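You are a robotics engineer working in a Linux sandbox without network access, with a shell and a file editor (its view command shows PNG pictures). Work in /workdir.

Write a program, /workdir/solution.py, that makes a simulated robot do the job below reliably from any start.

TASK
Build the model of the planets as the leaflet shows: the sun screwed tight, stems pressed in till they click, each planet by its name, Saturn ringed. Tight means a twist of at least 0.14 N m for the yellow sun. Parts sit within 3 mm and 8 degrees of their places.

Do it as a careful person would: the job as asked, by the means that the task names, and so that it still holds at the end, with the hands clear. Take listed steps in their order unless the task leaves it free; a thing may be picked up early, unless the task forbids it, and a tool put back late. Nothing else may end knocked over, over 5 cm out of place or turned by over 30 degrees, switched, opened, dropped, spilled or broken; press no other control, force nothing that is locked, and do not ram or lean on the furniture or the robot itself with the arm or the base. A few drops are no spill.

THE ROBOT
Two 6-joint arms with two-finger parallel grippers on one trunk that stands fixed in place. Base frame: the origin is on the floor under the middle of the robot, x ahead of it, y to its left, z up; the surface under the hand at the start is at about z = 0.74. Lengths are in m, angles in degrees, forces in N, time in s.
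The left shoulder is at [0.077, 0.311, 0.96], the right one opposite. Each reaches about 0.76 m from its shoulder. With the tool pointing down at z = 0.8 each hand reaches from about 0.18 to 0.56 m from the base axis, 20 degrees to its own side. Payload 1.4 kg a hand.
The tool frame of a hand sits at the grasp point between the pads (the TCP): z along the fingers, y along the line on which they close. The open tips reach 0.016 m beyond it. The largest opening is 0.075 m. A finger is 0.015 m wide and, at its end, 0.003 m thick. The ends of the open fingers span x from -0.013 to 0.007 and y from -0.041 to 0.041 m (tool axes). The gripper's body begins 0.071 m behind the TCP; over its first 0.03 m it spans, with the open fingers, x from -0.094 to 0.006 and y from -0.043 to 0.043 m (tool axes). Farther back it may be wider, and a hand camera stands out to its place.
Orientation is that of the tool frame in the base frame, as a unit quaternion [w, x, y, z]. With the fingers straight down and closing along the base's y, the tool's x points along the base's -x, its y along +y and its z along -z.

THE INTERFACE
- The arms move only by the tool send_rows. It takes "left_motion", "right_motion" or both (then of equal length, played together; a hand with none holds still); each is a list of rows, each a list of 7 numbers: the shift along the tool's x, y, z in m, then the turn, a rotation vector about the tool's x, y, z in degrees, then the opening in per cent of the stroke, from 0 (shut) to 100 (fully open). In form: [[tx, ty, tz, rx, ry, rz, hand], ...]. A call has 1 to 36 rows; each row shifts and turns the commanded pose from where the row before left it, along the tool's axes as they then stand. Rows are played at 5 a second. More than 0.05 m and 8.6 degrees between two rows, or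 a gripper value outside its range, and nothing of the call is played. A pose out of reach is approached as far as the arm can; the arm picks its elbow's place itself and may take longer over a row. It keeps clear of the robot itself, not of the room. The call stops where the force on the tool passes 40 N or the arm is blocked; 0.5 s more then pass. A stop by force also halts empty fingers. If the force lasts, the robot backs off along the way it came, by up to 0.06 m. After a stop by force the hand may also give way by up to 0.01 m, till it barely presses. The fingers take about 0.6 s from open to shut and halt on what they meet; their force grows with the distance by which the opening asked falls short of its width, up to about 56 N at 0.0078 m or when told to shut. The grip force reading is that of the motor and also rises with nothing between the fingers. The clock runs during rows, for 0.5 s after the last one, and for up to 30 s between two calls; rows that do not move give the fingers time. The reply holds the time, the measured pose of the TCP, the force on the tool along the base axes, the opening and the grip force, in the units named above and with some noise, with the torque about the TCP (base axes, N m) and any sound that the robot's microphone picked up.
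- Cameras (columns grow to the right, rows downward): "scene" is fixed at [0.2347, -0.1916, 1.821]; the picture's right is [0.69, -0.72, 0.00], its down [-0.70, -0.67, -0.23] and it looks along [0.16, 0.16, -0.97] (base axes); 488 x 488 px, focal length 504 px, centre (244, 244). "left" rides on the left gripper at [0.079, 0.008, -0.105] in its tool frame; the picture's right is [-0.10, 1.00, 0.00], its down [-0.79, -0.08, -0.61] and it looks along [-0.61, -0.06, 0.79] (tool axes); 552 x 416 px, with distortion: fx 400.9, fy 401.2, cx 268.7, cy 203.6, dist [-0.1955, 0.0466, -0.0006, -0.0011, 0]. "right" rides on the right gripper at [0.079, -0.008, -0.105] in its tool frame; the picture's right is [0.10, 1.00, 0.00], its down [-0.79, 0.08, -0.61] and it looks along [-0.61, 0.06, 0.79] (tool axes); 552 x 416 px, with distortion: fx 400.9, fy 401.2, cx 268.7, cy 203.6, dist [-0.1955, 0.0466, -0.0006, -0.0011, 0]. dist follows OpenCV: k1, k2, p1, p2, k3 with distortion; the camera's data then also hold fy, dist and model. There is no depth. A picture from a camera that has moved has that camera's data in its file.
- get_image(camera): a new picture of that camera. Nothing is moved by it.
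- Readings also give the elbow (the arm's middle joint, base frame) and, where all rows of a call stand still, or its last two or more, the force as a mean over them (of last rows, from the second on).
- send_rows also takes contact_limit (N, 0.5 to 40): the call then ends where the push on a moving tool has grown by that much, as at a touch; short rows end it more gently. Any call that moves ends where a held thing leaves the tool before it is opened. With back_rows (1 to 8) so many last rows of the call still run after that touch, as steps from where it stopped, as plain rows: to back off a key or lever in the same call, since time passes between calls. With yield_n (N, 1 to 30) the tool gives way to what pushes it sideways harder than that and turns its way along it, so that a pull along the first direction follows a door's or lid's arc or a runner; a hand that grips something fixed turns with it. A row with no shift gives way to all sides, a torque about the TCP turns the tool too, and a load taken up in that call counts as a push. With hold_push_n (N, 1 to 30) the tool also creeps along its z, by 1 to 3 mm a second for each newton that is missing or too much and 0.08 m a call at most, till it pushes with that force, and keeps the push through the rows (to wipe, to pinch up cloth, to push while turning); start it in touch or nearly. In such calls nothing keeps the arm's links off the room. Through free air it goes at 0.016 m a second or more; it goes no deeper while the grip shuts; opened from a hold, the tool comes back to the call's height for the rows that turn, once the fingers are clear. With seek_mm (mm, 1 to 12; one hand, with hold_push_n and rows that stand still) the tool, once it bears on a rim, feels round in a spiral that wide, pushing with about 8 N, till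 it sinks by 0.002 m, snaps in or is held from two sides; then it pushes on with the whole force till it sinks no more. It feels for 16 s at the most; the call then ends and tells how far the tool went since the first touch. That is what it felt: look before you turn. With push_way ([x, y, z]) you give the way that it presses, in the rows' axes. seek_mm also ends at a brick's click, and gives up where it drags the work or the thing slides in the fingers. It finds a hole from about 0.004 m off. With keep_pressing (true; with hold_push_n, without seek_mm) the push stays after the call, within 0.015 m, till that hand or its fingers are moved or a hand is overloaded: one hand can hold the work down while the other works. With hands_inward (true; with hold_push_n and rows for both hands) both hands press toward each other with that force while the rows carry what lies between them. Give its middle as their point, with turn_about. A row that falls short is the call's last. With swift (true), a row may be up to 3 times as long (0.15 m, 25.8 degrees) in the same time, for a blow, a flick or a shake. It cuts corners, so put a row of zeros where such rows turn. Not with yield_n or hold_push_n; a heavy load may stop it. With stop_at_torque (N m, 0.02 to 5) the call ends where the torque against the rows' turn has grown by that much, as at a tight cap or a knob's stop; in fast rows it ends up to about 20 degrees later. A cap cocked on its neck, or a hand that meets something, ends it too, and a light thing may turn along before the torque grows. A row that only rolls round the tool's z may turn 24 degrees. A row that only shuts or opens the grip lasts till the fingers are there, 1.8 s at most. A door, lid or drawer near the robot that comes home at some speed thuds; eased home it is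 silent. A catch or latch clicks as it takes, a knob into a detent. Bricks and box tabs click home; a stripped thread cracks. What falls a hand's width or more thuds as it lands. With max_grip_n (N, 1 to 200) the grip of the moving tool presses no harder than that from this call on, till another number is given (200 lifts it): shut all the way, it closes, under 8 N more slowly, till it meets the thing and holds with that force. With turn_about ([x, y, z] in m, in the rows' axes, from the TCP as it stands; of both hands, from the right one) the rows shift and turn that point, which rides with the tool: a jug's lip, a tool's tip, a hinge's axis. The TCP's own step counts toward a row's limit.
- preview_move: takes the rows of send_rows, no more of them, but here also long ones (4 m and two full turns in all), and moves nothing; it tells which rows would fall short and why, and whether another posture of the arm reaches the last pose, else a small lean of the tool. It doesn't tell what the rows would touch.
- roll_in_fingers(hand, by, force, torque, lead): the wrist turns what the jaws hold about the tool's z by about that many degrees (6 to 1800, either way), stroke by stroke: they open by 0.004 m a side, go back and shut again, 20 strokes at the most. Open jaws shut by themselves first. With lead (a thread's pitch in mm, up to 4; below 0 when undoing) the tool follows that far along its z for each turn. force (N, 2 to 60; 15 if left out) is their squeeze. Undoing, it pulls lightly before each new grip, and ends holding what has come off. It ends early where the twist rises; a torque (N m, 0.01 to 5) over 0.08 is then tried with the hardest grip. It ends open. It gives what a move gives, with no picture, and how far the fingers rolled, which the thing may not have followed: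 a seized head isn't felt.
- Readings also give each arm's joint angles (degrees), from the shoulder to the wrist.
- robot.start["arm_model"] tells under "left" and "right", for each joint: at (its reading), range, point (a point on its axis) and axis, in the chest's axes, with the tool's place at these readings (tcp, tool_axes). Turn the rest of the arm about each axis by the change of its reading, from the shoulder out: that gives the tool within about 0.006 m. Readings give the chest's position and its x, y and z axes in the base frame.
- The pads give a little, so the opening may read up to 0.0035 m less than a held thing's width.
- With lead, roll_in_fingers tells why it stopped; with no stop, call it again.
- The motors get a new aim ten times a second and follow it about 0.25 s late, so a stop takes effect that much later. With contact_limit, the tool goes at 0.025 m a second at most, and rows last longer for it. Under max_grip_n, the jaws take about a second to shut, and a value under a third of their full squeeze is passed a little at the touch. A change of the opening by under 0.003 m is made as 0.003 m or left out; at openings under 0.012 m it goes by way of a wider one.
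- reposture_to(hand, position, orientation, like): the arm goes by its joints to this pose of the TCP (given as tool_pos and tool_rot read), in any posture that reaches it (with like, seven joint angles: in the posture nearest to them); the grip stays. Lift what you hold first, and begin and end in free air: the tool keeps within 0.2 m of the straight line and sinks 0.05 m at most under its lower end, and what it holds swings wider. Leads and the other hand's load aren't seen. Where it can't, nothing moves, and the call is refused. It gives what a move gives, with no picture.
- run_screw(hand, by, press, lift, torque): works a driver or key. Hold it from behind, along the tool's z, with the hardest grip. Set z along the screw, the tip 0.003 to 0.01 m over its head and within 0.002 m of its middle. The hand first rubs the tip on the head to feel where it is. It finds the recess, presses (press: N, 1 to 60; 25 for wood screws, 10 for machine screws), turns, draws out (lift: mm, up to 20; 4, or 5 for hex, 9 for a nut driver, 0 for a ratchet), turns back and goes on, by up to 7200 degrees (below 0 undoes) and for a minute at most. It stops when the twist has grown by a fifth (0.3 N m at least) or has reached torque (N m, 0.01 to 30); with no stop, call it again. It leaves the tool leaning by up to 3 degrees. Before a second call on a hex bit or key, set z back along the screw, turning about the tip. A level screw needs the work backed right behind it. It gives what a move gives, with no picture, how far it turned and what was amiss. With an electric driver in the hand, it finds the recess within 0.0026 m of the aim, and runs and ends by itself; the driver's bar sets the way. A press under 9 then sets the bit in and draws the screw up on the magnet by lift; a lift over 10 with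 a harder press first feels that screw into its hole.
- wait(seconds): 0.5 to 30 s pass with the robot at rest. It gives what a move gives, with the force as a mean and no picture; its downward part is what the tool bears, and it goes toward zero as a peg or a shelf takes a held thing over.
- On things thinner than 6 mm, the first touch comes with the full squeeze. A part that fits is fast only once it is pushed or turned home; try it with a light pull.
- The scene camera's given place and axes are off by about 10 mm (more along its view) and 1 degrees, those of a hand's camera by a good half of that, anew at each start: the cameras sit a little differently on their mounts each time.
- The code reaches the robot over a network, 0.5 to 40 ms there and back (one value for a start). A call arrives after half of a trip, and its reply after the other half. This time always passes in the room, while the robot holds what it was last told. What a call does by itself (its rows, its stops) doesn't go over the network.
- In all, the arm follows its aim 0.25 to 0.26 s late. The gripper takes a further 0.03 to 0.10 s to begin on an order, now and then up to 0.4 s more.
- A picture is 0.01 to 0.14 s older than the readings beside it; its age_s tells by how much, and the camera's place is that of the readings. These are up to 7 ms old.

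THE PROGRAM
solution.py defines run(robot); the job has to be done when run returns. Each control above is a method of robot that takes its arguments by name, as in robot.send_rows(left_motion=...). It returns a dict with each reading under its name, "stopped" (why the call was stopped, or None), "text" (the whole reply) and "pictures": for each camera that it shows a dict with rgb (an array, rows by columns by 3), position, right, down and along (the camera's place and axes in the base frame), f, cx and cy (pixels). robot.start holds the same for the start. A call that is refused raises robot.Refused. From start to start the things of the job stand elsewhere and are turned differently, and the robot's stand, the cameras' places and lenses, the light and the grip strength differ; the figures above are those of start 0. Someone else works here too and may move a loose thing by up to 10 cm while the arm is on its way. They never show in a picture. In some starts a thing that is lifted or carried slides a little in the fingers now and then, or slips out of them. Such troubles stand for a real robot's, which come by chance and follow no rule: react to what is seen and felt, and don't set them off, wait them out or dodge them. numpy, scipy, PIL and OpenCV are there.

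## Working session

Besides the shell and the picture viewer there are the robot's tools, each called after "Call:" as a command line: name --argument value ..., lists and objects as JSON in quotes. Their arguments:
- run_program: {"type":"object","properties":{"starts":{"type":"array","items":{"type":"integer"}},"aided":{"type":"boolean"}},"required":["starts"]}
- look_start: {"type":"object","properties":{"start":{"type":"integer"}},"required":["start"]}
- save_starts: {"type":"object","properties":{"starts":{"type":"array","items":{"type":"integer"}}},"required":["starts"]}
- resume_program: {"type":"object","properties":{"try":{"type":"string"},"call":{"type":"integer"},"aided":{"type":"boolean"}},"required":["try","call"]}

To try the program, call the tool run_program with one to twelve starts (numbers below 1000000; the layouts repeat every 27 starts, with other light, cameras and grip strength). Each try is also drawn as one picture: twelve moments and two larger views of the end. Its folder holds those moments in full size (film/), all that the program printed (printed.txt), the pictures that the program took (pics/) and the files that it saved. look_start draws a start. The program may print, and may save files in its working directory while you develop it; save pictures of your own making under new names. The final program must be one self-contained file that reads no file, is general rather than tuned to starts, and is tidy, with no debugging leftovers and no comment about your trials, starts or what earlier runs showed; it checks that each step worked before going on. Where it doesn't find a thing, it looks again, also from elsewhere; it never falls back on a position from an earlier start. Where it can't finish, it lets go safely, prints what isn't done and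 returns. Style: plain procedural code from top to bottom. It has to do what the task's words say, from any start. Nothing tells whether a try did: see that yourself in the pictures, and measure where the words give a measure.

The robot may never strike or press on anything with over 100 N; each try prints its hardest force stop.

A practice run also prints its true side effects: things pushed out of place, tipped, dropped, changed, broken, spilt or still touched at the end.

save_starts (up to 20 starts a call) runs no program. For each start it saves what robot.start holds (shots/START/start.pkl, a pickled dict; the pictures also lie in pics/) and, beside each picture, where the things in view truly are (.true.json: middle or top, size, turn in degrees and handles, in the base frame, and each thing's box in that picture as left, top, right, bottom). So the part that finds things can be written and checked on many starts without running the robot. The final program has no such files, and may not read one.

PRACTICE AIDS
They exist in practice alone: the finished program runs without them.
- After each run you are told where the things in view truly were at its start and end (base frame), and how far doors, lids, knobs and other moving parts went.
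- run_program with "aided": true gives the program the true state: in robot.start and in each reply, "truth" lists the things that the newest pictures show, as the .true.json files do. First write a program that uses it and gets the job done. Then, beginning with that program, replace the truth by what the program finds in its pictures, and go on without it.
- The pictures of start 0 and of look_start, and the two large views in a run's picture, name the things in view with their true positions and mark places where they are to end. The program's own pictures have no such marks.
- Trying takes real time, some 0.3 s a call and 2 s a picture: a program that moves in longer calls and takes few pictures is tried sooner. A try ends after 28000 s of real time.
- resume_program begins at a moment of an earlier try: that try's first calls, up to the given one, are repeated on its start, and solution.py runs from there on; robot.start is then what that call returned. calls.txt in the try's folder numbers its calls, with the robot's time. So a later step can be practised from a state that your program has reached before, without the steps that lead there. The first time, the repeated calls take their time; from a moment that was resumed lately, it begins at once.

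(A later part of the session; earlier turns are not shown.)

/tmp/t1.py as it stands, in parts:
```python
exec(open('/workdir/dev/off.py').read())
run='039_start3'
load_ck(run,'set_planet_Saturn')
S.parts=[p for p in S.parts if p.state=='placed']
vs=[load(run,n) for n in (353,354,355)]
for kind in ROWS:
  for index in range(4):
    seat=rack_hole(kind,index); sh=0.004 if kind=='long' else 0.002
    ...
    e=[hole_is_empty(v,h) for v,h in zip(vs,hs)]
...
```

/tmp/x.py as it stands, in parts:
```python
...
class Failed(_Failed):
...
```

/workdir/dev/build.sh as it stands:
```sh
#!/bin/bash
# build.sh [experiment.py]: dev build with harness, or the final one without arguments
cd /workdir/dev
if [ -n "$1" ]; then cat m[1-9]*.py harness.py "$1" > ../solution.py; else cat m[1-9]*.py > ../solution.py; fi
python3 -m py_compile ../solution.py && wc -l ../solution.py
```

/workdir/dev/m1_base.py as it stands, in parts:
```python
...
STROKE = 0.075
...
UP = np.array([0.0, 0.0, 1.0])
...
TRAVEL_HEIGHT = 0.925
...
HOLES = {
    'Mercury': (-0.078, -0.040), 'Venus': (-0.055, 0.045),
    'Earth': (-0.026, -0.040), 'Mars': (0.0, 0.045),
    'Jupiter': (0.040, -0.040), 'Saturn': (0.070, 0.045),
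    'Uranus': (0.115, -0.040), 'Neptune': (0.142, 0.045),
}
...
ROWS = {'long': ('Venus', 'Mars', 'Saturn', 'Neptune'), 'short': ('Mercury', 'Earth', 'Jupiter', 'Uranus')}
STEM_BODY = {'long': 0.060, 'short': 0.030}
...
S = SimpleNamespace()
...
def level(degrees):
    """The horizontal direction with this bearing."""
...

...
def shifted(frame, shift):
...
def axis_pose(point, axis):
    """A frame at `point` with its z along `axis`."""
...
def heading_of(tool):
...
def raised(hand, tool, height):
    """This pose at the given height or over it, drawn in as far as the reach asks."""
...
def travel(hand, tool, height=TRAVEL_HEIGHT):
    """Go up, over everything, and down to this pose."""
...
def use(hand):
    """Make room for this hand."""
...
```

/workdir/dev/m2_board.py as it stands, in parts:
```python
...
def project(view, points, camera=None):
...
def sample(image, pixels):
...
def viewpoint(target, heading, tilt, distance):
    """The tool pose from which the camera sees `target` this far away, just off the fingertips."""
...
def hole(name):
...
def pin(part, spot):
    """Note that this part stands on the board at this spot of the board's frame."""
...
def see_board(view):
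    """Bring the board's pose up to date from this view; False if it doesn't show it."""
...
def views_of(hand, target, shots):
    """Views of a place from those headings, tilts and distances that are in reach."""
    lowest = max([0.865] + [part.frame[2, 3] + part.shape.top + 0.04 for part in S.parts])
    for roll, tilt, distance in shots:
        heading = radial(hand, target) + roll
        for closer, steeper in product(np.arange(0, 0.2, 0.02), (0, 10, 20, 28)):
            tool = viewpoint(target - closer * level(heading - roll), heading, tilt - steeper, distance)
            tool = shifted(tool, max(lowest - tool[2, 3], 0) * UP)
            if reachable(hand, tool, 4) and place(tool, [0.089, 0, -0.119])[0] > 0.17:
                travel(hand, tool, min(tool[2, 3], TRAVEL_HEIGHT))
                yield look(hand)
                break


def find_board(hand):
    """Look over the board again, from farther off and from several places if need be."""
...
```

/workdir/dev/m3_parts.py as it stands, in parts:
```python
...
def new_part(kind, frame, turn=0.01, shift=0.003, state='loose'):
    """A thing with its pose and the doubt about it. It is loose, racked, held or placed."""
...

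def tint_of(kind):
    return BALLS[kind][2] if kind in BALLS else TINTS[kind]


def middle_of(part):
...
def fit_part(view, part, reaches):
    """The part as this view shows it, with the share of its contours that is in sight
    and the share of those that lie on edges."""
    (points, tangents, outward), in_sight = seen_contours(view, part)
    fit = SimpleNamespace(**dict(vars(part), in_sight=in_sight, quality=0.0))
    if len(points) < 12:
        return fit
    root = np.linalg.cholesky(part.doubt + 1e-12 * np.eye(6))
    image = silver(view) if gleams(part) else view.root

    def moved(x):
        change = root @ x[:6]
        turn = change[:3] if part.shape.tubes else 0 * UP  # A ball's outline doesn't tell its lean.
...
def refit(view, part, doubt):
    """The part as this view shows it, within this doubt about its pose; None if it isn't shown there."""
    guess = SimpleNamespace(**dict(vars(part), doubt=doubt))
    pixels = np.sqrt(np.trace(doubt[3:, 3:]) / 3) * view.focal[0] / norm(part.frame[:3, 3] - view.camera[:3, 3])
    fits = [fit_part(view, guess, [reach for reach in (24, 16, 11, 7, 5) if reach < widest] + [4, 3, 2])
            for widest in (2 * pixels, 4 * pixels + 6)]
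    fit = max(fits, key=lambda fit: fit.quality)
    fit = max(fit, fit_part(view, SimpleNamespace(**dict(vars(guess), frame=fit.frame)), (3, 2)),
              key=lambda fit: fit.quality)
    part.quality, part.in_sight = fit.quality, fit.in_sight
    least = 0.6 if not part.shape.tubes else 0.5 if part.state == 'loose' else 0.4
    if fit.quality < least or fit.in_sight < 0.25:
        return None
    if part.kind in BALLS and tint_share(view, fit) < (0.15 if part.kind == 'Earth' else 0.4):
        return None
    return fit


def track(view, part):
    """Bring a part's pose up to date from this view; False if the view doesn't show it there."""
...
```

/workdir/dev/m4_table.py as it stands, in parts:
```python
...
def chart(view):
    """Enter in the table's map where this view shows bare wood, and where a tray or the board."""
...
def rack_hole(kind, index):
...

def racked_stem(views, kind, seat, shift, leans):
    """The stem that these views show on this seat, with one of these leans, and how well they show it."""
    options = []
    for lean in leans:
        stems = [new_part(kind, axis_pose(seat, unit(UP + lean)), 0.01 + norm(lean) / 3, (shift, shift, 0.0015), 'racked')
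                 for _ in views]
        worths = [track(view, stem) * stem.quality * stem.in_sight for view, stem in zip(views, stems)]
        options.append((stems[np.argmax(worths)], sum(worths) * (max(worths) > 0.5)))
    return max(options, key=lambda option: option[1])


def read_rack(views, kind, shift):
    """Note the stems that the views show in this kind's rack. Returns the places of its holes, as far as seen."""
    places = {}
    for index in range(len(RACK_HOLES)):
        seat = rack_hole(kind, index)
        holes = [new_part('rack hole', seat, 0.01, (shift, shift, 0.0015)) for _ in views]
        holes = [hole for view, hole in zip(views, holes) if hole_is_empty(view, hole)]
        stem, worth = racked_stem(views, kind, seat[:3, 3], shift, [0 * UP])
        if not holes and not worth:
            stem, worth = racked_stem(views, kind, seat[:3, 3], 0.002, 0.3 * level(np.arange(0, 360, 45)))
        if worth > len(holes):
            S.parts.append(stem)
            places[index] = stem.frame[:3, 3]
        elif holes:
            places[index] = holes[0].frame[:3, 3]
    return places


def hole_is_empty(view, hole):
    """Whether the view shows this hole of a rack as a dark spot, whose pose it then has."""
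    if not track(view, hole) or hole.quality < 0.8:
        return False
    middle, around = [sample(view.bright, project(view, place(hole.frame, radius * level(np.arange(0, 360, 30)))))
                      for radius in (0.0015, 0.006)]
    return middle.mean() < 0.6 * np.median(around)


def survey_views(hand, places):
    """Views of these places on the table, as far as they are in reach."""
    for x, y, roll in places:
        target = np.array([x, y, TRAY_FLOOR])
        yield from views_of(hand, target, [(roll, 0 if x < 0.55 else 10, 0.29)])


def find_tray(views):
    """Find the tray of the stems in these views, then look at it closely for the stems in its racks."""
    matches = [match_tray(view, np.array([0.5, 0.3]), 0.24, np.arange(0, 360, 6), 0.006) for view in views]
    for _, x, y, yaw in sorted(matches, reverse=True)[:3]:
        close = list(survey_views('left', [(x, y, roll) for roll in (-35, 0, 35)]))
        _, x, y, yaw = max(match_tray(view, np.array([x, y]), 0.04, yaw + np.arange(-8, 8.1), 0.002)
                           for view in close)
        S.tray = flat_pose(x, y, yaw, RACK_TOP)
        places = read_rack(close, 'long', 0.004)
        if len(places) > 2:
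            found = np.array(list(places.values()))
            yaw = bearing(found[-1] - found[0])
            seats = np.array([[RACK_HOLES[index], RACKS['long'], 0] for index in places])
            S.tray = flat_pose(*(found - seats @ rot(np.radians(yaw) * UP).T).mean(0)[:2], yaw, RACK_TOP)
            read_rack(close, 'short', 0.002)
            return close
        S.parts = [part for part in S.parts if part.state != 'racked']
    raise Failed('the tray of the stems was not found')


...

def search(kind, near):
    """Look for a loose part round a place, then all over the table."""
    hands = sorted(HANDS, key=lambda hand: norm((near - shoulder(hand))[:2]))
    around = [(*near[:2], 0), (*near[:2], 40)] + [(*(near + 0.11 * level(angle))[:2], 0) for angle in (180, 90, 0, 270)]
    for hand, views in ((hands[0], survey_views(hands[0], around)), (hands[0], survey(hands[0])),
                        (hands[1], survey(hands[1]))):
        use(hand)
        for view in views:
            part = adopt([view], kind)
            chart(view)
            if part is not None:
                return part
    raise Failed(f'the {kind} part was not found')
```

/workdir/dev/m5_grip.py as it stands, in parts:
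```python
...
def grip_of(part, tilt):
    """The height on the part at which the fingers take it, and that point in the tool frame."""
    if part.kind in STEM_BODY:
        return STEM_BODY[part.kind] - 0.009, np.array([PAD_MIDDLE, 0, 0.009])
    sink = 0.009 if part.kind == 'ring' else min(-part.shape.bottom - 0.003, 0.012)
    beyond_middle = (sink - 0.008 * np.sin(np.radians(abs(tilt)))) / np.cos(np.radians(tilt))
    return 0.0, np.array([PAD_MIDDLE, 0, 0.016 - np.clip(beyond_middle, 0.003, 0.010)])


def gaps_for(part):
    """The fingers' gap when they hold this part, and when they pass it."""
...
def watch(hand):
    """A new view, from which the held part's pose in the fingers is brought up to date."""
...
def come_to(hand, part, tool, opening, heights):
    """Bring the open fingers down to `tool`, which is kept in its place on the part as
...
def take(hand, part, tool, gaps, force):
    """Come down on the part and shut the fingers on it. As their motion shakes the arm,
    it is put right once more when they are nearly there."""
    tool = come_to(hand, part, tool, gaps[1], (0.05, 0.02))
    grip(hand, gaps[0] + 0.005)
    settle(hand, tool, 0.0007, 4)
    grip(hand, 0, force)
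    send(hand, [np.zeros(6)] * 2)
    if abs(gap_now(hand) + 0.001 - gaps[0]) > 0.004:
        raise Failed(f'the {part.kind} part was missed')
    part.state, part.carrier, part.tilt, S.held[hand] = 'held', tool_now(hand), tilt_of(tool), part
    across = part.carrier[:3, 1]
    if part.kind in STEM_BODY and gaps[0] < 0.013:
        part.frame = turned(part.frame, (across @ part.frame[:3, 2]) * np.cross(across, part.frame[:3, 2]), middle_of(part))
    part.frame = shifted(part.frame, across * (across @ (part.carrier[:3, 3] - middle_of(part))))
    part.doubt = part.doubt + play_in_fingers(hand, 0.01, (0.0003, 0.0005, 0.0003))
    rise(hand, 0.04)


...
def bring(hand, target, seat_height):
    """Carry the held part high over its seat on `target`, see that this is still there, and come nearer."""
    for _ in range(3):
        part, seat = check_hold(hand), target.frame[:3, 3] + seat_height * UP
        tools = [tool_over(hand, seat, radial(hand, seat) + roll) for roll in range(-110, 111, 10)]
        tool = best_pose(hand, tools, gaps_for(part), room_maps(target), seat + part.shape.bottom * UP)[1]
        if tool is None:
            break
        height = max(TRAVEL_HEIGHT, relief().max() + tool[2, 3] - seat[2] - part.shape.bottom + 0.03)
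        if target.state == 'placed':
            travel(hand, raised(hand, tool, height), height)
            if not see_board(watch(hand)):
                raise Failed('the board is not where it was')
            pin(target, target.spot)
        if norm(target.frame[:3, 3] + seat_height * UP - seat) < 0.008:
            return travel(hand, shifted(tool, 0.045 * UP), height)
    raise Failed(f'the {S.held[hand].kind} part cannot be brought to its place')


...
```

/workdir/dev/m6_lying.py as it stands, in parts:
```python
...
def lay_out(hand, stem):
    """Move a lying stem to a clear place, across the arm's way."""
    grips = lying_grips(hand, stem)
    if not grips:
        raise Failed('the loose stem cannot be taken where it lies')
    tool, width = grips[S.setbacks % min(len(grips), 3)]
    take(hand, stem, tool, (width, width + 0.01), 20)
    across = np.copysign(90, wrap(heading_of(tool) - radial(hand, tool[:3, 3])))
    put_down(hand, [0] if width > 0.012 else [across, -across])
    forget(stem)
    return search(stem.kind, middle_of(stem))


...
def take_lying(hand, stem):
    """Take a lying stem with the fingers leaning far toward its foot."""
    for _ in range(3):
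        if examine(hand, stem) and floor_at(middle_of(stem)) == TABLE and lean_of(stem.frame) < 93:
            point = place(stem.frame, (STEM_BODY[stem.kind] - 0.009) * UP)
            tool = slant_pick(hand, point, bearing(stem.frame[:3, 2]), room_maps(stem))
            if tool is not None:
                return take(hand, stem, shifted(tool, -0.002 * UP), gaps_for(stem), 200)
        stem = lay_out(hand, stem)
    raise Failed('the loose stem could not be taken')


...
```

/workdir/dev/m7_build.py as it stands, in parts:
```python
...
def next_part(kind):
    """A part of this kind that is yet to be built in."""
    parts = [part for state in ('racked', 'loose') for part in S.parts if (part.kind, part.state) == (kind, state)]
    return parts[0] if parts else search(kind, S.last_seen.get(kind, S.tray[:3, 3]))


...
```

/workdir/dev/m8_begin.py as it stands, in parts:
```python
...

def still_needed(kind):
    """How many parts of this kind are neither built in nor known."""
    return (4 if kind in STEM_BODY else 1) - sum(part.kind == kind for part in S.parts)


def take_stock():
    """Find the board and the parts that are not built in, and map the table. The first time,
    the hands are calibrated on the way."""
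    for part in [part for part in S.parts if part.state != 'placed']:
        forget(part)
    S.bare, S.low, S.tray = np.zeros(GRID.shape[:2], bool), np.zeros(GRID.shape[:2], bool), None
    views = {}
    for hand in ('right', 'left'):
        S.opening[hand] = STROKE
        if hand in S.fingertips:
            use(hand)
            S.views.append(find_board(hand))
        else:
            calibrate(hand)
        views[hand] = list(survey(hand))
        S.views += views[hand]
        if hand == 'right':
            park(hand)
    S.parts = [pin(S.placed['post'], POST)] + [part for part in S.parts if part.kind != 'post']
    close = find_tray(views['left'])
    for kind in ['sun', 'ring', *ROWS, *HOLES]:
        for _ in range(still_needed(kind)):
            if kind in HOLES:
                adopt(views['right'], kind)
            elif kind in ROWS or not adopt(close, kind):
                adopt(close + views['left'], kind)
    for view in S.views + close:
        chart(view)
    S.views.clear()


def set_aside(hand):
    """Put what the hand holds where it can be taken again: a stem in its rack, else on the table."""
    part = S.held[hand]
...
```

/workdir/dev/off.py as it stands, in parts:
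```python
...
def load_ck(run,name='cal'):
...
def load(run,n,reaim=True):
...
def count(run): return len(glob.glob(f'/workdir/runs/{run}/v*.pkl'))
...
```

View /workdir/tmp/a.png

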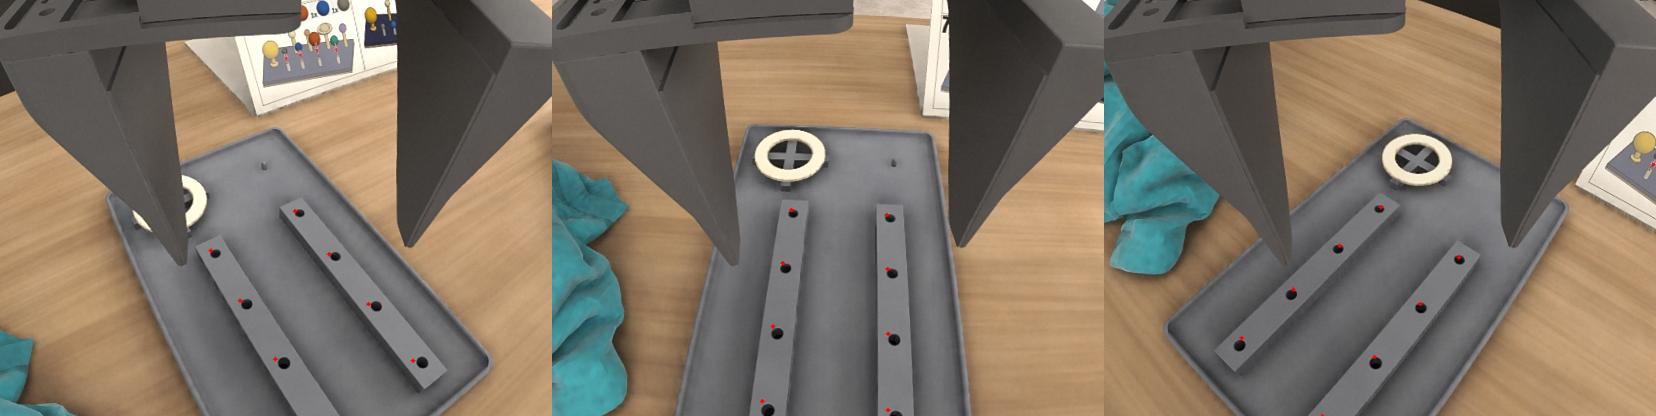

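```bash
cd /workdir/dev; python3 - <<'E'
def sub(f,a,b,n=1):
    s=open(f).read(); assert s.count(a)>=1,(f,a); open(f,'w').write(s.replace(a,b) if n==0 else s.replace(a,b,n))
s=open('m4_table.py').read()
a=s.index('def hole_is_empty'); b=s.index('def survey_views')
s=s[:a]+'''def hole_is_empty(view, hole):
    """Whether the view shows this hole of a rack as a round dark spot, whose pose it then has."""
    points = hole.frame[:3, 3] + 0.001 * np.moveaxis(np.mgrid[-8:9, -8:9, :1], 0, -1)[:, :, 0]
    patch = cv2.blur(sample(view.bright, project(view, points)), (5, 5))
    dark = changed(hole, frame=axis_pose(points.reshape(-1, 3)[patch.argmin()], UP))
    if patch.min() > 0.6 * np.median(patch) or not track(view, dark) or dark.quality < 0.8:
        return False
    vars(hole).update(vars(dark))
    return True


'''+s[b:]
open('m4_table.py','w').write(s)
sub('m3_parts.py','''def tint_of(kind):''','''def changed(part, **changes):
    return SimpleNamespace(**dict(vars(part), **changes))


def tint_of(kind):''')
sub('m3_parts.py',"SimpleNamespace(**dict(vars(part), in_sight=in_sight, quality=0.0))","changed(part, in_sight=in_sight, quality=0.0)")
sub('m3_parts.py',"SimpleNamespace(**dict(vars(part), doubt=doubt))","changed(part, doubt=doubt)")
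sub('m3_parts.py',"""    fit = max(fit, fit_part(view, SimpleNamespace(**dict(vars(guess), frame=fit.frame)), (3, 2)),
              key=lambda fit: fit.quality)""","""    fit = max(fit, fit_part(view, changed(guess, frame=fit.frame), (3, 2)), key=lambda fit: fit.quality)""")
sub('m4_table.py',"        if worth > len(holes):\n","        if worth > len(holes) and still_needed(kind) > 0:\n")
sub('m8_begin.py','''def still_needed(kind):
    """How many parts of this kind are neither built in nor known."""
    return (4 if kind in STEM_BODY else 1) - sum(part.kind == kind for part in S.parts)


''','')
sub('m4_table.py','''def racked_stem(''','''def still_needed(kind):
    """How many parts of this kind are neither built in nor known."""
    return (4 if kind in STEM_BODY else 1) - sum(part.kind == kind for part in S.parts)


def racked_stem(''')
# high look
sub('m5_grip.py',"""            travel(hand, raised(hand, tool, height), height)
            if not see_board(watch(hand)):
                raise Failed('the board is not where it was')
            pin(target, target.spot)
""","""            lookout = viewpoint(target.frame[:3, 3], heading_of(tool), 0, 0.3)
            travel(hand, raised(hand, lookout, height), height)
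            if not see_board(watch(hand)):
                find_board(hand)
            pin(target, target.spot)
""")
sub('m2_board.py',"""    lowest = max([0.865] + [part.frame[2, 3] + part.shape.top + 0.04 for part in S.parts])
""","""    lowest = max([0.865] + [part.frame[2, 3] + part.shape.top + 0.04 for part in S.parts if part.state != 'held'])
    lowest += 0.06 * (S.held[hand] is not None)
""")
sub('m2_board.py',"travel(hand, tool, min(tool[2, 3], TRAVEL_HEIGHT))","travel(hand, tool, min(tool[2, 3], max(lowest, TRAVEL_HEIGHT)))")
# grip depth
sub('m5_grip.py',"min(-part.shape.bottom - 0.003, 0.012)","min(-part.shape.bottom - 0.0015, 0.013)")
sub('m5_grip.py',"    tool = come_to(hand, part, tool, gaps[1], (0.05, 0.02))\n","    tool = come_to(hand, part, shifted(tool, -0.0015 * UP), gaps[1], (0.05, 0.02))\n")
sub('m6_lying.py',"take(hand, stem, shifted(tool, -0.002 * UP), gaps_for(stem), 200)","take(hand, stem, tool, gaps_for(stem), 200)")
# missing parts
sub('m8_begin.py',"""    for view in S.views + close:
        chart(view)
    S.views.clear()
""","""    for view in S.views + close:
        chart(view)
    S.views.clear()
    for kind in ['sun', 'ring', *ROWS, *HOLES]:
        for _ in range(still_needed(kind)):
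            search(kind)
""")
sub('m7_build.py',"search(kind, S.last_seen.get(kind, S.tray[:3, 3]))","search(kind)")
sub('m6_lying.py',"    return search(stem.kind, middle_of(stem))","    return search(stem.kind)")
sub('m4_table.py','''def search(kind, near):
    """Look for a loose part round a place, then all over the table."""
''','''def search(kind):
    """Look for a loose part round the place where it was, or where its like are, then all over the table."""
    planets = [middle_of(part) for part in S.parts if part.kind in HOLES and part.state == 'loose']
    near = S.last_seen.get(kind, np.mean(planets, 0) if planets and kind in HOLES else S.tray[:3, 3])
''')
sub('m4_table.py',"""        use(hand)
        for view in views:
            part = adopt""","""        use(hand)
        S.opening[hand] = STROKE
        for view in views:
            part = adopt""")
sub('m4_table.py',"""    around = [(*near[:2], 0), (*near[:2], 40)] + [(*(near + 0.11 * level(angle))[:2], 0) for angle in (180, 90, 0, 270)]
""","""    around = [(*near[:2], roll) for roll in (0, 40, -40)]
    around += [(*(near + 0.11 * level(angle))[:2], 0) for angle in (180, 90, 0, 270)]
""")
E
python3 /tmp/t1.py | cut -c1-60; cat xlib.py xlog.py xfull.py > /tmp/x.py; ./build.sh /tmp/x.py
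```

```text
2353 ../solution.py
Traceback (most recent call last):
  File "/tmp/t1.py", line 12, in <module>
    print(kind,index,e,[(round(h.quality,2),round(h.in_sight,2)) for h in hs],round(a[1],2),round(b[1],2),lean_of(b[0].frame).round())
                               ^^^^^^^^^
AttributeError: 'types.SimpleNamespace' object has no attribute 'quality'
```

```bash
cd /workdir; sed -i 's/,\[(round(h.quality,2),round(h.in_sight,2)) for h in hs\]//' /tmp/t1.py; python3 /tmp/t1.py | cut -c1-70; cat > /tmp/t2.py <<'E'
exec(open('/workdir/dev/off.py').read())
run='038_start3'
load_ck(run,'take_stock')
S.parts=[p for p in S.parts if p.state=='placed']
import pickle
ns=[n for n in range(1,50) if 'find_tray' in pickle.load(open(f'/workdir/runs/{run}/v{n:03d}.pkl','rb'))['who']]
vs=[load(run,n) for n in ns]
for kind in ROWS:
  for index in range(4):
    seat=rack_hole(kind,index); sh=0.004 if kind=='long' else 0.002
    hs=[new_part('rack hole',seat,0.01,(sh,sh,0.0015)) for _ in vs]
    print(kind,index,[hole_is_empty(v,h) for v,h in zip(vs,hs)],round(racked_stem(vs,kind,seat[:3,3],sh,[0*UP])[1],2))
E
python3 /tmp/t2.py
```

```text
long 0 [False, False, True] 0.0 0.6 15.0
long 1 [True, True, True] 0.0 0.0 17.0
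long 2 [True, True, True] 0.0 0.0 47.0
long 3 [True, True, True] 0.0 0.0 17.0
short 0 [True, False, False] 0.0 0.0 17.0
short 1 [True, True, True] 0.0 0.0 17.0
short 2 [True, True, True] 0.0 0.0 17.0
short 3 [True, True, True] 0.0 0.0 17.0
long 0 [False, False, False] 2.0
long 1 [False, False, False] 2.25
long 2 [False, False, False] 2.65
long 3 [False, False, False] 2.4
short 0 [True, False, False] 0.0
short 1 [False, False, False] 2.38
short 2 [False, False, False] 2.31
short 3 [False, False, False] 2.34
```

```bash
cd /workdir/dev; sed -i "s/survey_views('left', \[(x, y, roll) for roll in (-35, 0, 35)\])/survey_views('left', [(x - 0.025, y, roll) for roll in (-35, 0, 35)])/" m4_table.py; grep -n "x - 0.025" m4_table.py; cat xlib.py xlog.py xfull.py > /tmp/x.py; ./build.sh /tmp/x.py; cp -r /workdir/dev /workdir/tmp/dev_bak3; df -h /workdir | tail -1; du -sh /workdir/runs/038_start3
```

```text
155:        close = list(survey_views('left', [(x - 0.025, y, roll) for roll in (-35, 0, 35)]))
2353 ../solution.py
/dev/vda        252G  3.4G   78G   5% /
373M	/workdir/runs/038_start3
```

Call:
run_program --starts '[41,47,59,60]' --aided true

```text
start 41: the program ran to its end; ended at 2754 s after 1745 calls; force stops 0; side effects: none; picture: runs/040_start41/film.png
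truly, at the start (base frame, m): planet board middle [0.481, 0.121, 0.77], turned -10.0 degrees; grey planet middle [0.49, -0.162, 0.754], turned -91.0 degrees; cream planet middle [0.426, -0.081, 0.757], turned -91.0 degrees; blue planet middle [0.558, -0.163, 0.757], turned -91.0 degrees; red planet middle [0.491, -0.082, 0.755], turned -91.0 degrees; orange planet middle [0.631, -0.084, 0.766], turned -91.0 degrees; planet ring middle [0.632, 0.51, 0.755], turned -90.0 degrees; beige planet middle [0.63, -0.164, 0.762], turned -91.0 degrees; teal planet middle [0.425, -0.161, 0.76], turned -91.0 degrees; purple planet middle [0.559, -0.083, 0.759], turned -91.0 degrees; short silver stem middle [0.417, 0.374, 0.746], turned -5.0 degrees; long gold stem middle [0.435, 0.5, 0.786], turned -90.0 degrees; short silver stem middle [0.48, 0.43, 0.771], turned -90.0 degrees; long gold stem middle [0.48, 0.5, 0.786], turned -90.0 degrees; short silver stem middle [0.525, 0.43, 0.771], turned -90.0 degrees; long gold stem middle [0.525, 0.5, 0.786], turned -90.0 degrees
truly, at the end (base frame, m): planet board middle [0.384, 0.072, 0.77], turned 28.0 degrees; grey planet middle [0.49, -0.162, 0.754], turned -91.0 degrees; cream planet middle [0.426, -0.081, 0.757], turned -91.0 degrees; blue planet middle [0.558, -0.163, 0.757], turned -91.0 degrees; red planet middle [0.491, -0.082, 0.755], turned -91.0 degrees; orange planet middle [0.631, -0.084, 0.766], turned -91.0 degrees; planet ring middle [0.664, 0.51, 0.755], turned -94.0 degrees; beige planet middle [0.63, -0.164, 0.762], turned -91.0 degrees; teal planet middle [0.425, -0.161, 0.76], turned -91.0 degrees; purple planet middle [0.559, -0.083, 0.759], turned -91.0 degrees; long gold stem middle [0.315, 0.086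, 0.79], turned -162.0 degrees; short silver stem middle [0.507, 0.441, 0.771], turned -94.0 degrees; long gold stem middle [0.363, 0.112, 0.79], turned -151.0 degrees; short silver stem middle [0.552, 0.438, 0.771], turned -94.0 degrees; long gold stem middle [0.309, 0.406, 0.746], turned -66.0 degrees; short silver stem middle [0.597, 0.434, 0.771], turned -96.0 degrees
6 83. ]
[2711 c1715] v486 long/loose ok q0.93 s1.00 at[283.9 437.3 749.9] d[0.2 0. 0.2] lean90.2 intool[24.2 1.3 56.8]
[2714 c1718] l {'max_grip_n': 200} stop: None F [-1.3, 0.8, 0.0] gap 0.017 tool [305.9 389.1 762.8] tilt-34.9 cmd-read [ 2.7 -0.2 -0.8] ['hardest press of base, trunk or arm so far:35 N']
[2715 c1719] l {'max_grip_n': 200} stop: None F [0.8, 0.5, 0.9] gap 0.0106 tool [305.9 389.3 762.7] tilt-34.9 cmd-read [ 2.7 -0.4 -0.7] ['hardest press of base, trunk or arm so far:35 N']
[2718 c1721] TOOK long left tilt-35 room51
[2724 c1722] travel l [445.7 515.1 853.6] head29 tilt54 room44
[2724 c1723] v487 long/held q0.82/0.85 s0.69 d[-0.1 -0.1 0.2] lean1.0 intool[35.8 -0.1 40.9] gap0.0106
[2724 c1723] v487 rack hole/loose FAIL q0.00 s0.00 at[456.1 520.8 755.6] d[0. 0. 0.] lean0.1 intool[76.5 0.7 69.3]
[2726 c1725] v488 long/held q0.88/0.87 s0.69 d[-0.1 0.  0.2] lean0.8 intool[35.8 -0.1 41.1] gap0.0106
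[2726 c1725] v488 rack hole/loose FAIL q0.00 s0.00 at[456.1 520.8 755.6] d[0. 0. 0.] lean0.1 intool[64.5 0.7 60.7]
[2726 c1725] FAILED the place for the long part is not in sight hover<insert<insert<put_in_rack<stand_up
Setback: the place for the long part is not in sight
[2726 c1725] FAILED a step failed five times persist<persist<run<run<<module>
Giving up: a step failed five times
[2732 c1729] travel l [450.1 512.4 855.1] head49 tilt54 room47
[2732 c1730] v489 long/held q0.90/0.90 s0.69 d[-0.  0.  0.1] lean0.5 intool[35.8 -0.1 41.2] gap0.0106
[2732 c1730] v489 rack hole/loose FAIL q0.00 s0.00 at[458.2 521.6 757. ] d[0. 0. 0.] lean0.0 intool[71.7 1.1 66.2]
[2733 c1732] v490 long/held q0.93/0.93 s0.69 d[-0.  0.  0.1] lean0.8 intool[35.7 -0.1 41.2] gap0.0106
[2733 c1732] v490 rack hole/loose FAIL q0.00 s0.00 at[458.2 521.6 757. ] d[0. 0. 0.] lean0.0 intool[63.5 -0.5 61.4]
[2733 c1732] FAILED the place for the long part is not in sight hover<insert<insert<put_in_rack<set_aside
[2742 c1735] travel l [316.4 419.6 774.8] head25 tilt-35 room14
[2746 c1740] l {'max_grip_n': 200} stop: None F [0.5, 1.8, 6.5] gap 0.0256 tool [315.4 421.5 763.5] tilt-34.9 cmd-read [ 2.8 -2.1 -17.8] ['hardest press of base, trunk or arm so far:35 N']
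[2750 c1743] r {'max_grip_n': 200} stop: None F [1.0, -0.8, -0.2] gap 0.0749 tool [ 266.4 -457.4 951.7] tilt5.1 cmd-read [ 1.7 -1.9 -0.5] ['hardest press of base, trunk or arm so far:35 N']
Not done: Neptune stem, Mercury stem, Earth stem, Jupiter stem, Uranus stem, Venus, Mars, Saturn, Neptune, ring, Mercury, Earth, Jupiter, Uranus

start 47: the program ran to its end; ended at 3582 s after 2458 calls; force stops 0; side effects: none; picture: runs/040_start47/film.png
truly, at the start (base frame, m): planet board middle [0.453, 0.096, 0.77], turned -1.0 degrees; grey planet middle [0.495, -0.272, 0.754], turned -87.0 degrees; cream planet middle [0.425, -0.196, 0.757], turned -87.0 degrees; blue planet middle [0.563, -0.268, 0.757], turned -87.0 degrees; red planet middle [0.49, -0.192, 0.755], turned -87.0 degrees; orange planet middle [0.63, -0.184, 0.766], turned -87.0 degrees; planet ring middle [0.636, 0.399, 0.755], turned -91.0 degrees; beige planet middle [0.635, -0.264, 0.762], turned -87.0 degrees; teal planet middle [0.43, -0.276, 0.76], turned -87.0 degrees; purple planet middle [0.558, -0.188, 0.759], turned -87.0 degrees; short silver stem middle [0.397, 0.361, 0.746], turned -79.0 degrees; long gold stem middle [0.439, 0.393, 0.786], turned -91.0 degrees; short silver stem middle [0.482, 0.322, 0.771], turned -91.0 degrees; long gold stem middle [0.484, 0.392, 0.786], turned -91.0 degrees; short silver stem middle [0.527, 0.321, 0.771], turned -91.0 degrees; long gold stem middle [0.529, 0.391, 0.786], turned -91.0 degrees
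truly, at the end (base frame, m): planet board middle [0.426, 0.024, 0.77], turned 15.0 degrees; grey planet middle [0.492, -0.274, 0.754], turned -86.0 degrees; cream planet middle [0.361, 0.053, 0.833], turned -53.0 degrees; blue planet middle [0.56, -0.269, 0.757], turned -86.0 degrees; red planet middle [0.414, 0.067, 0.831], turned -54.0 degrees; orange planet middle [0.626, -0.184, 0.766], turned -86.0 degrees; planet ring middle [0.611, 0.387, 0.755], turned -94.0 degrees; beige planet middle [0.482, 0.085, 0.838], turned -87.0 degrees; teal planet middle [0.427, -0.279, 0.76], turned -86.0 degrees; purple planet middle [0.551, 0.104, 0.835], turned -101.0 degrees; short silver stem middle [0.547, 0.015, 0.775], turned -77.0 degrees; short silver stem middle [0.361, -0.035, 0.775], turned -161.0 degrees; long gold stem middle [0.414, 0.067, 0.79], turned -131.0 degrees; short silver stem middle [0.411, -0.022, 0.775], turned -133.0 degrees; short silver stem middle [0.475, -0.004, 0.775], turned -130.0 degrees; long gold stem middle [0.551, 0.104, 0.79], turned -117.0 degrees
.836], 6)
[2885 c2025] r {'max_grip_n': 200} stop: None F [-1.9, -1.5, 0.2] gap 0.0432 tool [546.1 103.1 839.8] tilt40.6 cmd-read [3. 1.3 3.9] []
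[2886 c2027] shows Neptune 549 False
[2890 c2028] travel r [530.6 91.8 860.9] head40 tilt40 room35
[2890 c2029] shows Neptune 550 False
[2890 c2029] FAILED Neptune is not in its place confirm<leave<set_planet<persist<persist
Setback: Neptune is not in its place
[2895 c2031] l {'max_grip_n': 200} stop: None F [-1.5, -1.1, -0.9] gap 0.0378 tool [273.4 458.9 952.7] tilt4.7 cmd-read [-0.3 0.8 -1.7] []
[2898 c2034] r {'max_grip_n': 200} stop: None F [-0.7, -0.1, 0.0] gap 0.0551 tool [530.9 91.1 863.7] tilt40.1 cmd-read [ 0.3 1. -0.3] []
[3059 c2133] FAILED the Neptune part was not found search<take_stock<take_stock<persist<persist
Setback: the Neptune part was not found
[3061 c2135] l {'max_grip_n': 200} stop: None F [-1.9, -1.4, -1.4] gap 0.0749 tool [273.3 461.1 949.3] tilt4.9 cmd-read [-0.2 0.1 0.2] []
[3064 c2138] r {'max_grip_n': 200} stop: None F [2.4, -0.7, 0.4] gap 0.0749 tool [ 494.3 -416.  894.9] tilt10.2 cmd-read [-0.6 -0.2 0.8] []
[3226 c2239] FAILED the Neptune part was not found search<take_stock<take_stock<persist<persist
Setback: the Neptune part was not found
[3228 c2241] l {'max_grip_n': 200} stop: None F [-0.6, 0.5, 0.3] gap 0.0749 tool [272.2 460.6 949.2] tilt4.6 cmd-read [-0.2 0.2 0.1] []
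[3231 c2244] r {'max_grip_n': 200} stop: None F [1.8, -0.4, 0.3] gap 0.0749 tool [ 493.3 -416.  893.2] tilt9.7 cmd-read [-0.4 0.  1.1] []
[3408 c2347] FAILED the Neptune part was not found search<take_stock<take_stock<persist<persist
Setback: the Neptune part was not found
[3410 c2349] l {'max_grip_n': 200} stop: None F [-0.5, -1.0, 0.1] gap 0.0749 tool [270.3 459.2 950.7] tilt4.5 cmd-read [0.4 0.5 0. ] []
[3412 c2352] r {'max_grip_n': 200} stop: None F [-1.4, 0.0, 0.7] gap 0.0749 tool [ 493.9 -413.4 895.1] tilt9.7 cmd-read [-0.5 -1.2 -1.1] []
[3574 c2451] FAILED the Neptune part was not found search<take_stock<take_stock<persist<persist
Setback: the Neptune part was not found
[3574 c2451] FAILED a step failed five times persist<persist<run<run<<module>
Giving up: a step failed five times
[3576 c2453] l {'max_grip_n': 200} stop: None F [0.8, -0.4, 0.6] gap 0.0749 tool [270.7 460.7 948.5] tilt5.0 cmd-read [0. 0. 0.1] []
[3579 c2456] r {'max_grip_n': 200} stop: None F [-0.6, 0.5, -0.4] gap 0.0749 tool [ 491.5 -414.5 891.9] tilt9.1 cmd-read [ 0.7 -1.1 1.8] []
Not done: Neptune, ring, Mercury, Earth, Jupiter, Uranus

start 59: the program ran to its end; ended at 1747 s after 1125 calls; force stops 0; side effects: none; picture: runs/040_start59/film.png
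truly, at the start (base frame, m): planet board middle [0.518, 0.134, 0.77], turned -116.0 degrees; grey planet middle [0.505, -0.2, 0.754], turned -90.0 degrees; cream planet middle [0.44, -0.12, 0.757], turned -90.0 degrees; blue planet middle [0.573, -0.2, 0.757], turned -90.0 degrees; red planet middle [0.505, -0.12, 0.755], turned -90.0 degrees; orange planet middle [0.645, -0.12, 0.766], turned -90.0 degrees; planet ring middle [0.632, 0.46, 0.755], turned -90.0 degrees; beige planet middle [0.645, -0.2, 0.762], turned -90.0 degrees; teal planet middle [0.44, -0.2, 0.76], turned -90.0 degrees; purple planet middle [0.573, -0.12, 0.759], turned -90.0 degrees; short silver stem middle [0.435, 0.346, 0.751], turned 94.0 degrees; long gold stem middle [0.435, 0.45, 0.786], turned -90.0 degrees; short silver stem middle [0.48, 0.38, 0.771], turned -90.0 degrees; long gold stem middle [0.48, 0.45, 0.786], turned -90.0 degrees; short silver stem middle [0.525, 0.38, 0.771], turned -90.0 degrees; long gold stem middle [0.525, 0.45, 0.786], turned -90.0 degrees
truly, at the end (base frame, m): planet board middle [0.346, 0.111, 0.77], turned -60.0 degrees; grey planet middle [0.505, -0.2, 0.754], turned -90.0 degrees; cream planet middle [0.44, -0.12, 0.757], turned -90.0 degrees; blue planet middle [0.573, -0.2, 0.757], turned -90.0 degrees; red planet middle [0.505, -0.12, 0.755], turned -90.0 degrees; orange planet middle [0.645, -0.12, 0.766], turned -90.0 degrees; planet ring middle [0.632, 0.46, 0.755], turned -90.0 degrees; beige planet middle [0.645, -0.2, 0.762], turned -90.0 degrees; teal planet middle [0.44, -0.2, 0.76], turned -90.0 degrees; purple planet middle [0.573, -0.12, 0.759], turned -90.0 degrees; short silver stem middle [0.434, 0.348, 0.751], turned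 93.0 degrees; long gold stem middle [0.358, 0.181, 0.79], turned -137.0 degrees; short silver stem middle [0.273, 0.158, 0.775], turned -157.0 degrees; long gold stem middle [0.385, 0.133, 0.79], turned -131.0 degrees; short silver stem middle [0.299, 0.113, 0.775], turned -140.0 degrees; long gold stem middle [0.42, 0.073, 0.79], turned -138.0 degrees
9  759] Neptune[ 566 -113  759] Saturn[ 643 -191  763]
[1692 c1100] travel l [423.3 388. 790.6] head-31 tilt0 room45
[1698 c1102] travel l [423.6 386.6 790.6] head59 tilt0 room45
[1703 c1104] travel l [423.1 387.2 790.6] head14 tilt0 room44
[1711 c1107] travel l [424.9 353.9 786.7] head-114 tilt0 room6
[1715 c1109] travel l [424.4 354. 786.7] head-84 tilt0 room36
[1719 c1111] travel l [423.9 353.8 786.7] head-54 tilt0 room48
[1726 c1113] travel l [424.1 352.1 786.7] head66 tilt0 room47
[1730 c1115] travel l [424.6 352. 786.7] head96 tilt0 room34
[1730 c1116] v309 short/loose ok q0.54 s1.00 at[437. 353.6 750.5] d[-1.8 -1.8 0.9] lean84.5 intool[ 6.8 11.4 36.3]
[1730 c1116] v310 short/loose ok q0.58 s1.00 at[436.9 355.2 752.8] d[ 1.6 0.1 -2.3] lean85.5 intool[ 0.8 14. 32.8]
[1730 c1116] v311 short/loose ok q0.74 s1.00 at[435.4 358.3 759.8] d[ 3.5 0.5 -7. ] lean86.5 intool[-1.3 14.7 27.1]
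[1730 c1116] v312 short/loose ok q0.51 s1.00 at[428.3 338.8 778.6] d[ 20.6 -1.6 -18.8] lean91.1 intool[ 8.2 -7.5 8.2]
[1730 c1116] v313 short/loose FAIL q0.45 s1.00 at[428.3 338.8 778.6] d[0. 0. 0.] lean91.1 intool[12.6 -3.2 8. ]
[1730 c1116] v309 short/loose ok q0.66 s1.00 at[409.1 352.6 753.5] d[ 0.8 -1.  1.5] lean92.9 intool[ -5.4 -13.6 33.3]
[1730 c1116] v310 short/loose ok q0.63 s1.00 at[409. 353.5 753.9] d[ 0.9 -0.1 -0.5] lean92.3 intool[ 2. -14.  31.7]
[1730 c1116] v311 short/loose ok q0.74 s1.00 at[408. 353.7 755.2] d[ 0.7 -0.7 -1.3] lean91.9 intool[ 10.8 -10.2 31.7]
[1730 c1116] v312 short/loose ok q0.62 s1.00 at[408. 348.9 755.8] d[ 4.3 -1.9 -0.6] lean90.1 intool[ 7.4 15.1 31. ]
[1730 c1116] v313 short/loose ok q0.52 s1.00 at[408.8 351.2 754.1] d[-2.2 -1.  1.7] lean90.6 intool[-1.5 15.1 32.5]
[1738 c1117] travel l [420.7 352.1 816.3] head4 tilt0 room40
[1738 c1118] v314 short/loose FAIL q0.49 s1.00 at[408.8 351.2 754.1] d[0. 0. 0.] lean90.6 intool[10.2 1.1 63. ]
[1738 c1118] FAILED the short part is not where it was come_to<take<take<lay_out<take_lying
Setback: the short part is not where it was
[1738 c1118] FAILED a step failed five times persist<persist<run<run<<module>
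Giving up: a step failed five times
[1740 c1120] l {'max_grip_n': 200} stop: None F [1.4, 0.4, 0.6] gap 0.0343 tool [415.6 349.9 814.1] tilt-0.2 cmd-read [3.3 0.8 3.1] []
[1743 c1123] r {'max_grip_n': 200} stop: None F [1.3, -2.9, 0.3] gap 0.0751 tool [ 269.4 -453.  950.3] tilt4.9 cmd-read [ 1.1 -2.8 0.2] []
Not done: Uranus stem, Venus, Mars, Saturn, Neptune, ring, Mercury, Earth, Jupiter, Uranus

start 60: the program ran to its end; ended at 2070 s after 1529 calls; force stops 0; side effects: none; picture: runs/040_start60/film.png
truly, at the start (base frame, m): planet board middle [0.516, 0.033, 0.77], turned -64.0 degrees; grey planet middle [0.518, -0.331, 0.754], turned -93.0 degrees; cream planet middle [0.457, -0.248, 0.757], turned -93.0 degrees; blue planet middle [0.586, -0.334, 0.757], turned -93.0 degrees; red planet middle [0.522, -0.251, 0.755], turned -93.0 degrees; planet ring middle [0.632, 0.36, 0.755], turned -90.0 degrees; beige planet middle [0.658, -0.337, 0.762], turned -93.0 degrees; teal planet middle [0.453, -0.328, 0.76], turned -93.0 degrees; purple planet middle [0.59, -0.254, 0.759], turned -93.0 degrees; short silver stem middle [0.435, 0.28, 0.771], turned -90.0 degrees; long gold stem middle [0.435, 0.35, 0.786], turned -90.0 degrees; short silver stem middle [0.48, 0.28, 0.771], turned -90.0 degrees; long gold stem middle [0.48, 0.35, 0.786], turned -90.0 degrees; short silver stem middle [0.525, 0.28, 0.771], turned -90.0 degrees; long gold stem middle [0.525, 0.35, 0.786], turned -90.0 degrees; short silver stem middle [0.57, 0.28, 0.771], turned -90.0 degrees
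truly, at the end (base frame, m): planet board middle [0.369, 0.062, 0.77], turned -42.0 degrees; grey planet middle [0.285, 0.085, 0.8], turned -8.0 degrees; cream planet middle [0.359, 0.133, 0.833], turned -44.0 degrees; blue planet middle [0.323, 0.05, 0.803], turned -35.0 degrees; red planet middle [0.4, 0.096, 0.831], turned -48.0 degrees; planet ring middle [0.45, 0.048, 0.838], turned -158.0 degrees; beige planet middle [0.451, 0.049, 0.838], turned -46.0 degrees; teal planet middle [0.452, -0.329, 0.76], turned -93.0 degrees; purple planet middle [0.505, 0.0, 0.835], turned -63.0 degrees; short silver stem middle [0.285, 0.085, 0.775], turned -129.0 degrees; long gold stem middle [0.359, 0.133, 0.79], turned -127.0 degrees; short silver stem middle [0.323, 0.05, 0.775], turned -119.0 degrees; long gold stem middle [0.4, 0.096, 0.79], turned -118.0 degrees; short silver stem middle [0.372, 0.006, 0.775], turned -129.0 degrees; long gold stem middle [0.452, 0.049, 0.79], turned -129.0 degrees; short silver stem middle [0.428, -0.045, 0.775], turned -128.0 degrees
th 48 s, wall 1903
checkpoint set_planet_Earth call 1248 t 1605.5
[1612 c1250] travel r [ 651. -267.5 814.8] head33 tilt30 room14
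[1612 c1251] v319 Jupiter/loose FAIL q0.27 s1.00 at[ 655.7 -264.4 762.6] d[0. 0. 0.] lean0.0 intool[25.5 0.6 47.9]
[1612 c1251] FAILED the Jupiter part is not where it was come_to<take<take<fetch<set_planet
Setback: the Jupiter part is not where it was
[1614 c1253] l {'max_grip_n': 200} stop: None F [2.2, 0.5, 0.6] gap 0.0747 tool [270.8 461.3 949.1] tilt5.6 cmd-read [-1.4 -0.7 0.5] []
[1616 c1256] r {'max_grip_n': 200} stop: None F [3.1, -0.1, -0.2] gap 0.0702 tool [ 653.9 -264.1 818.3] tilt30.8 cmd-read [-0.3 -2. -2.1] []
[1718 c1318] FAILED the tray of the stems was not found find_tray<take_stock<take_stock<persist<persist
Setback: the tray of the stems was not found
[1722 c1320] l {'max_grip_n': 200} stop: None F [2.3, -0.2, 1.7] gap 0.0747 tool [469.2 274.2 896.6] tilt0.1 cmd-read [-0.2 -0.8 0.9] []
[1725 c1323] r {'max_grip_n': 200} stop: None F [-0.5, 1.3, -0.5] gap 0.075 tool [ 271.2 -460.5 948.7] tilt4.0 cmd-read [ 0.6 -0.4 0.4] []
[1830 c1386] FAILED the tray of the stems was not found find_tray<take_stock<take_stock<persist<persist
Setback: the tray of the stems was not found
[1834 c1388] l {'max_grip_n': 200} stop: None F [1.4, -0.4, -0.3] gap 0.0747 tool [470.5 275.5 894.6] tilt0.1 cmd-read [-0.4 -0.9 0.5] []
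[1837 c1391] r {'max_grip_n': 200} stop: None F [1.1, 0.2, -0.4] gap 0.075 tool [ 270.6 -459.9 951.5] tilt5.7 cmd-read [ 0.  0.1 -1. ] []
[1943 c1454] FAILED the tray of the stems was not found find_tray<take_stock<take_stock<persist<persist
Setback: the tray of the stems was not found
[1948 c1456] l {'max_grip_n': 200} stop: None F [-2.9, 0.1, -0.2] gap 0.0747 tool [471. 273.1 897.9] tilt0.1 cmd-read [ 0.1 -0.3 0. ] []
[1950 c1459] r {'max_grip_n': 200} stop: None F [0.0, -0.2, 0.1] gap 0.075 tool [ 272.4 -457.7 949.4] tilt5.0 cmd-read [-0.7 -0.8 0.1] []
[2058 c1522] FAILED the tray of the stems was not found find_tray<take_stock<take_stock<persist<persist
Setback: the tray of the stems was not found
[2058 c1522] FAILED a step failed five times persist<persist<run<run<<module>
Giving up: a step failed five times
[2063 c1524] l {'max_grip_n': 200} stop: None F [-1.0, 0.0, -0.9] gap 0.0747 tool [469.3 277.1 898.4] tilt0.1 cmd-read [ 0.4 -1.7 0. ] []
[2065 c1527] r {'max_grip_n': 200} stop: None F [0.9, -1.4, 0.6] gap 0.075 tool [ 270.3 -455.9 951. ] tilt5.2 cmd-read [ 0.1 -1.5 -0.8] []
Not done: Jupiter, Uranus
```

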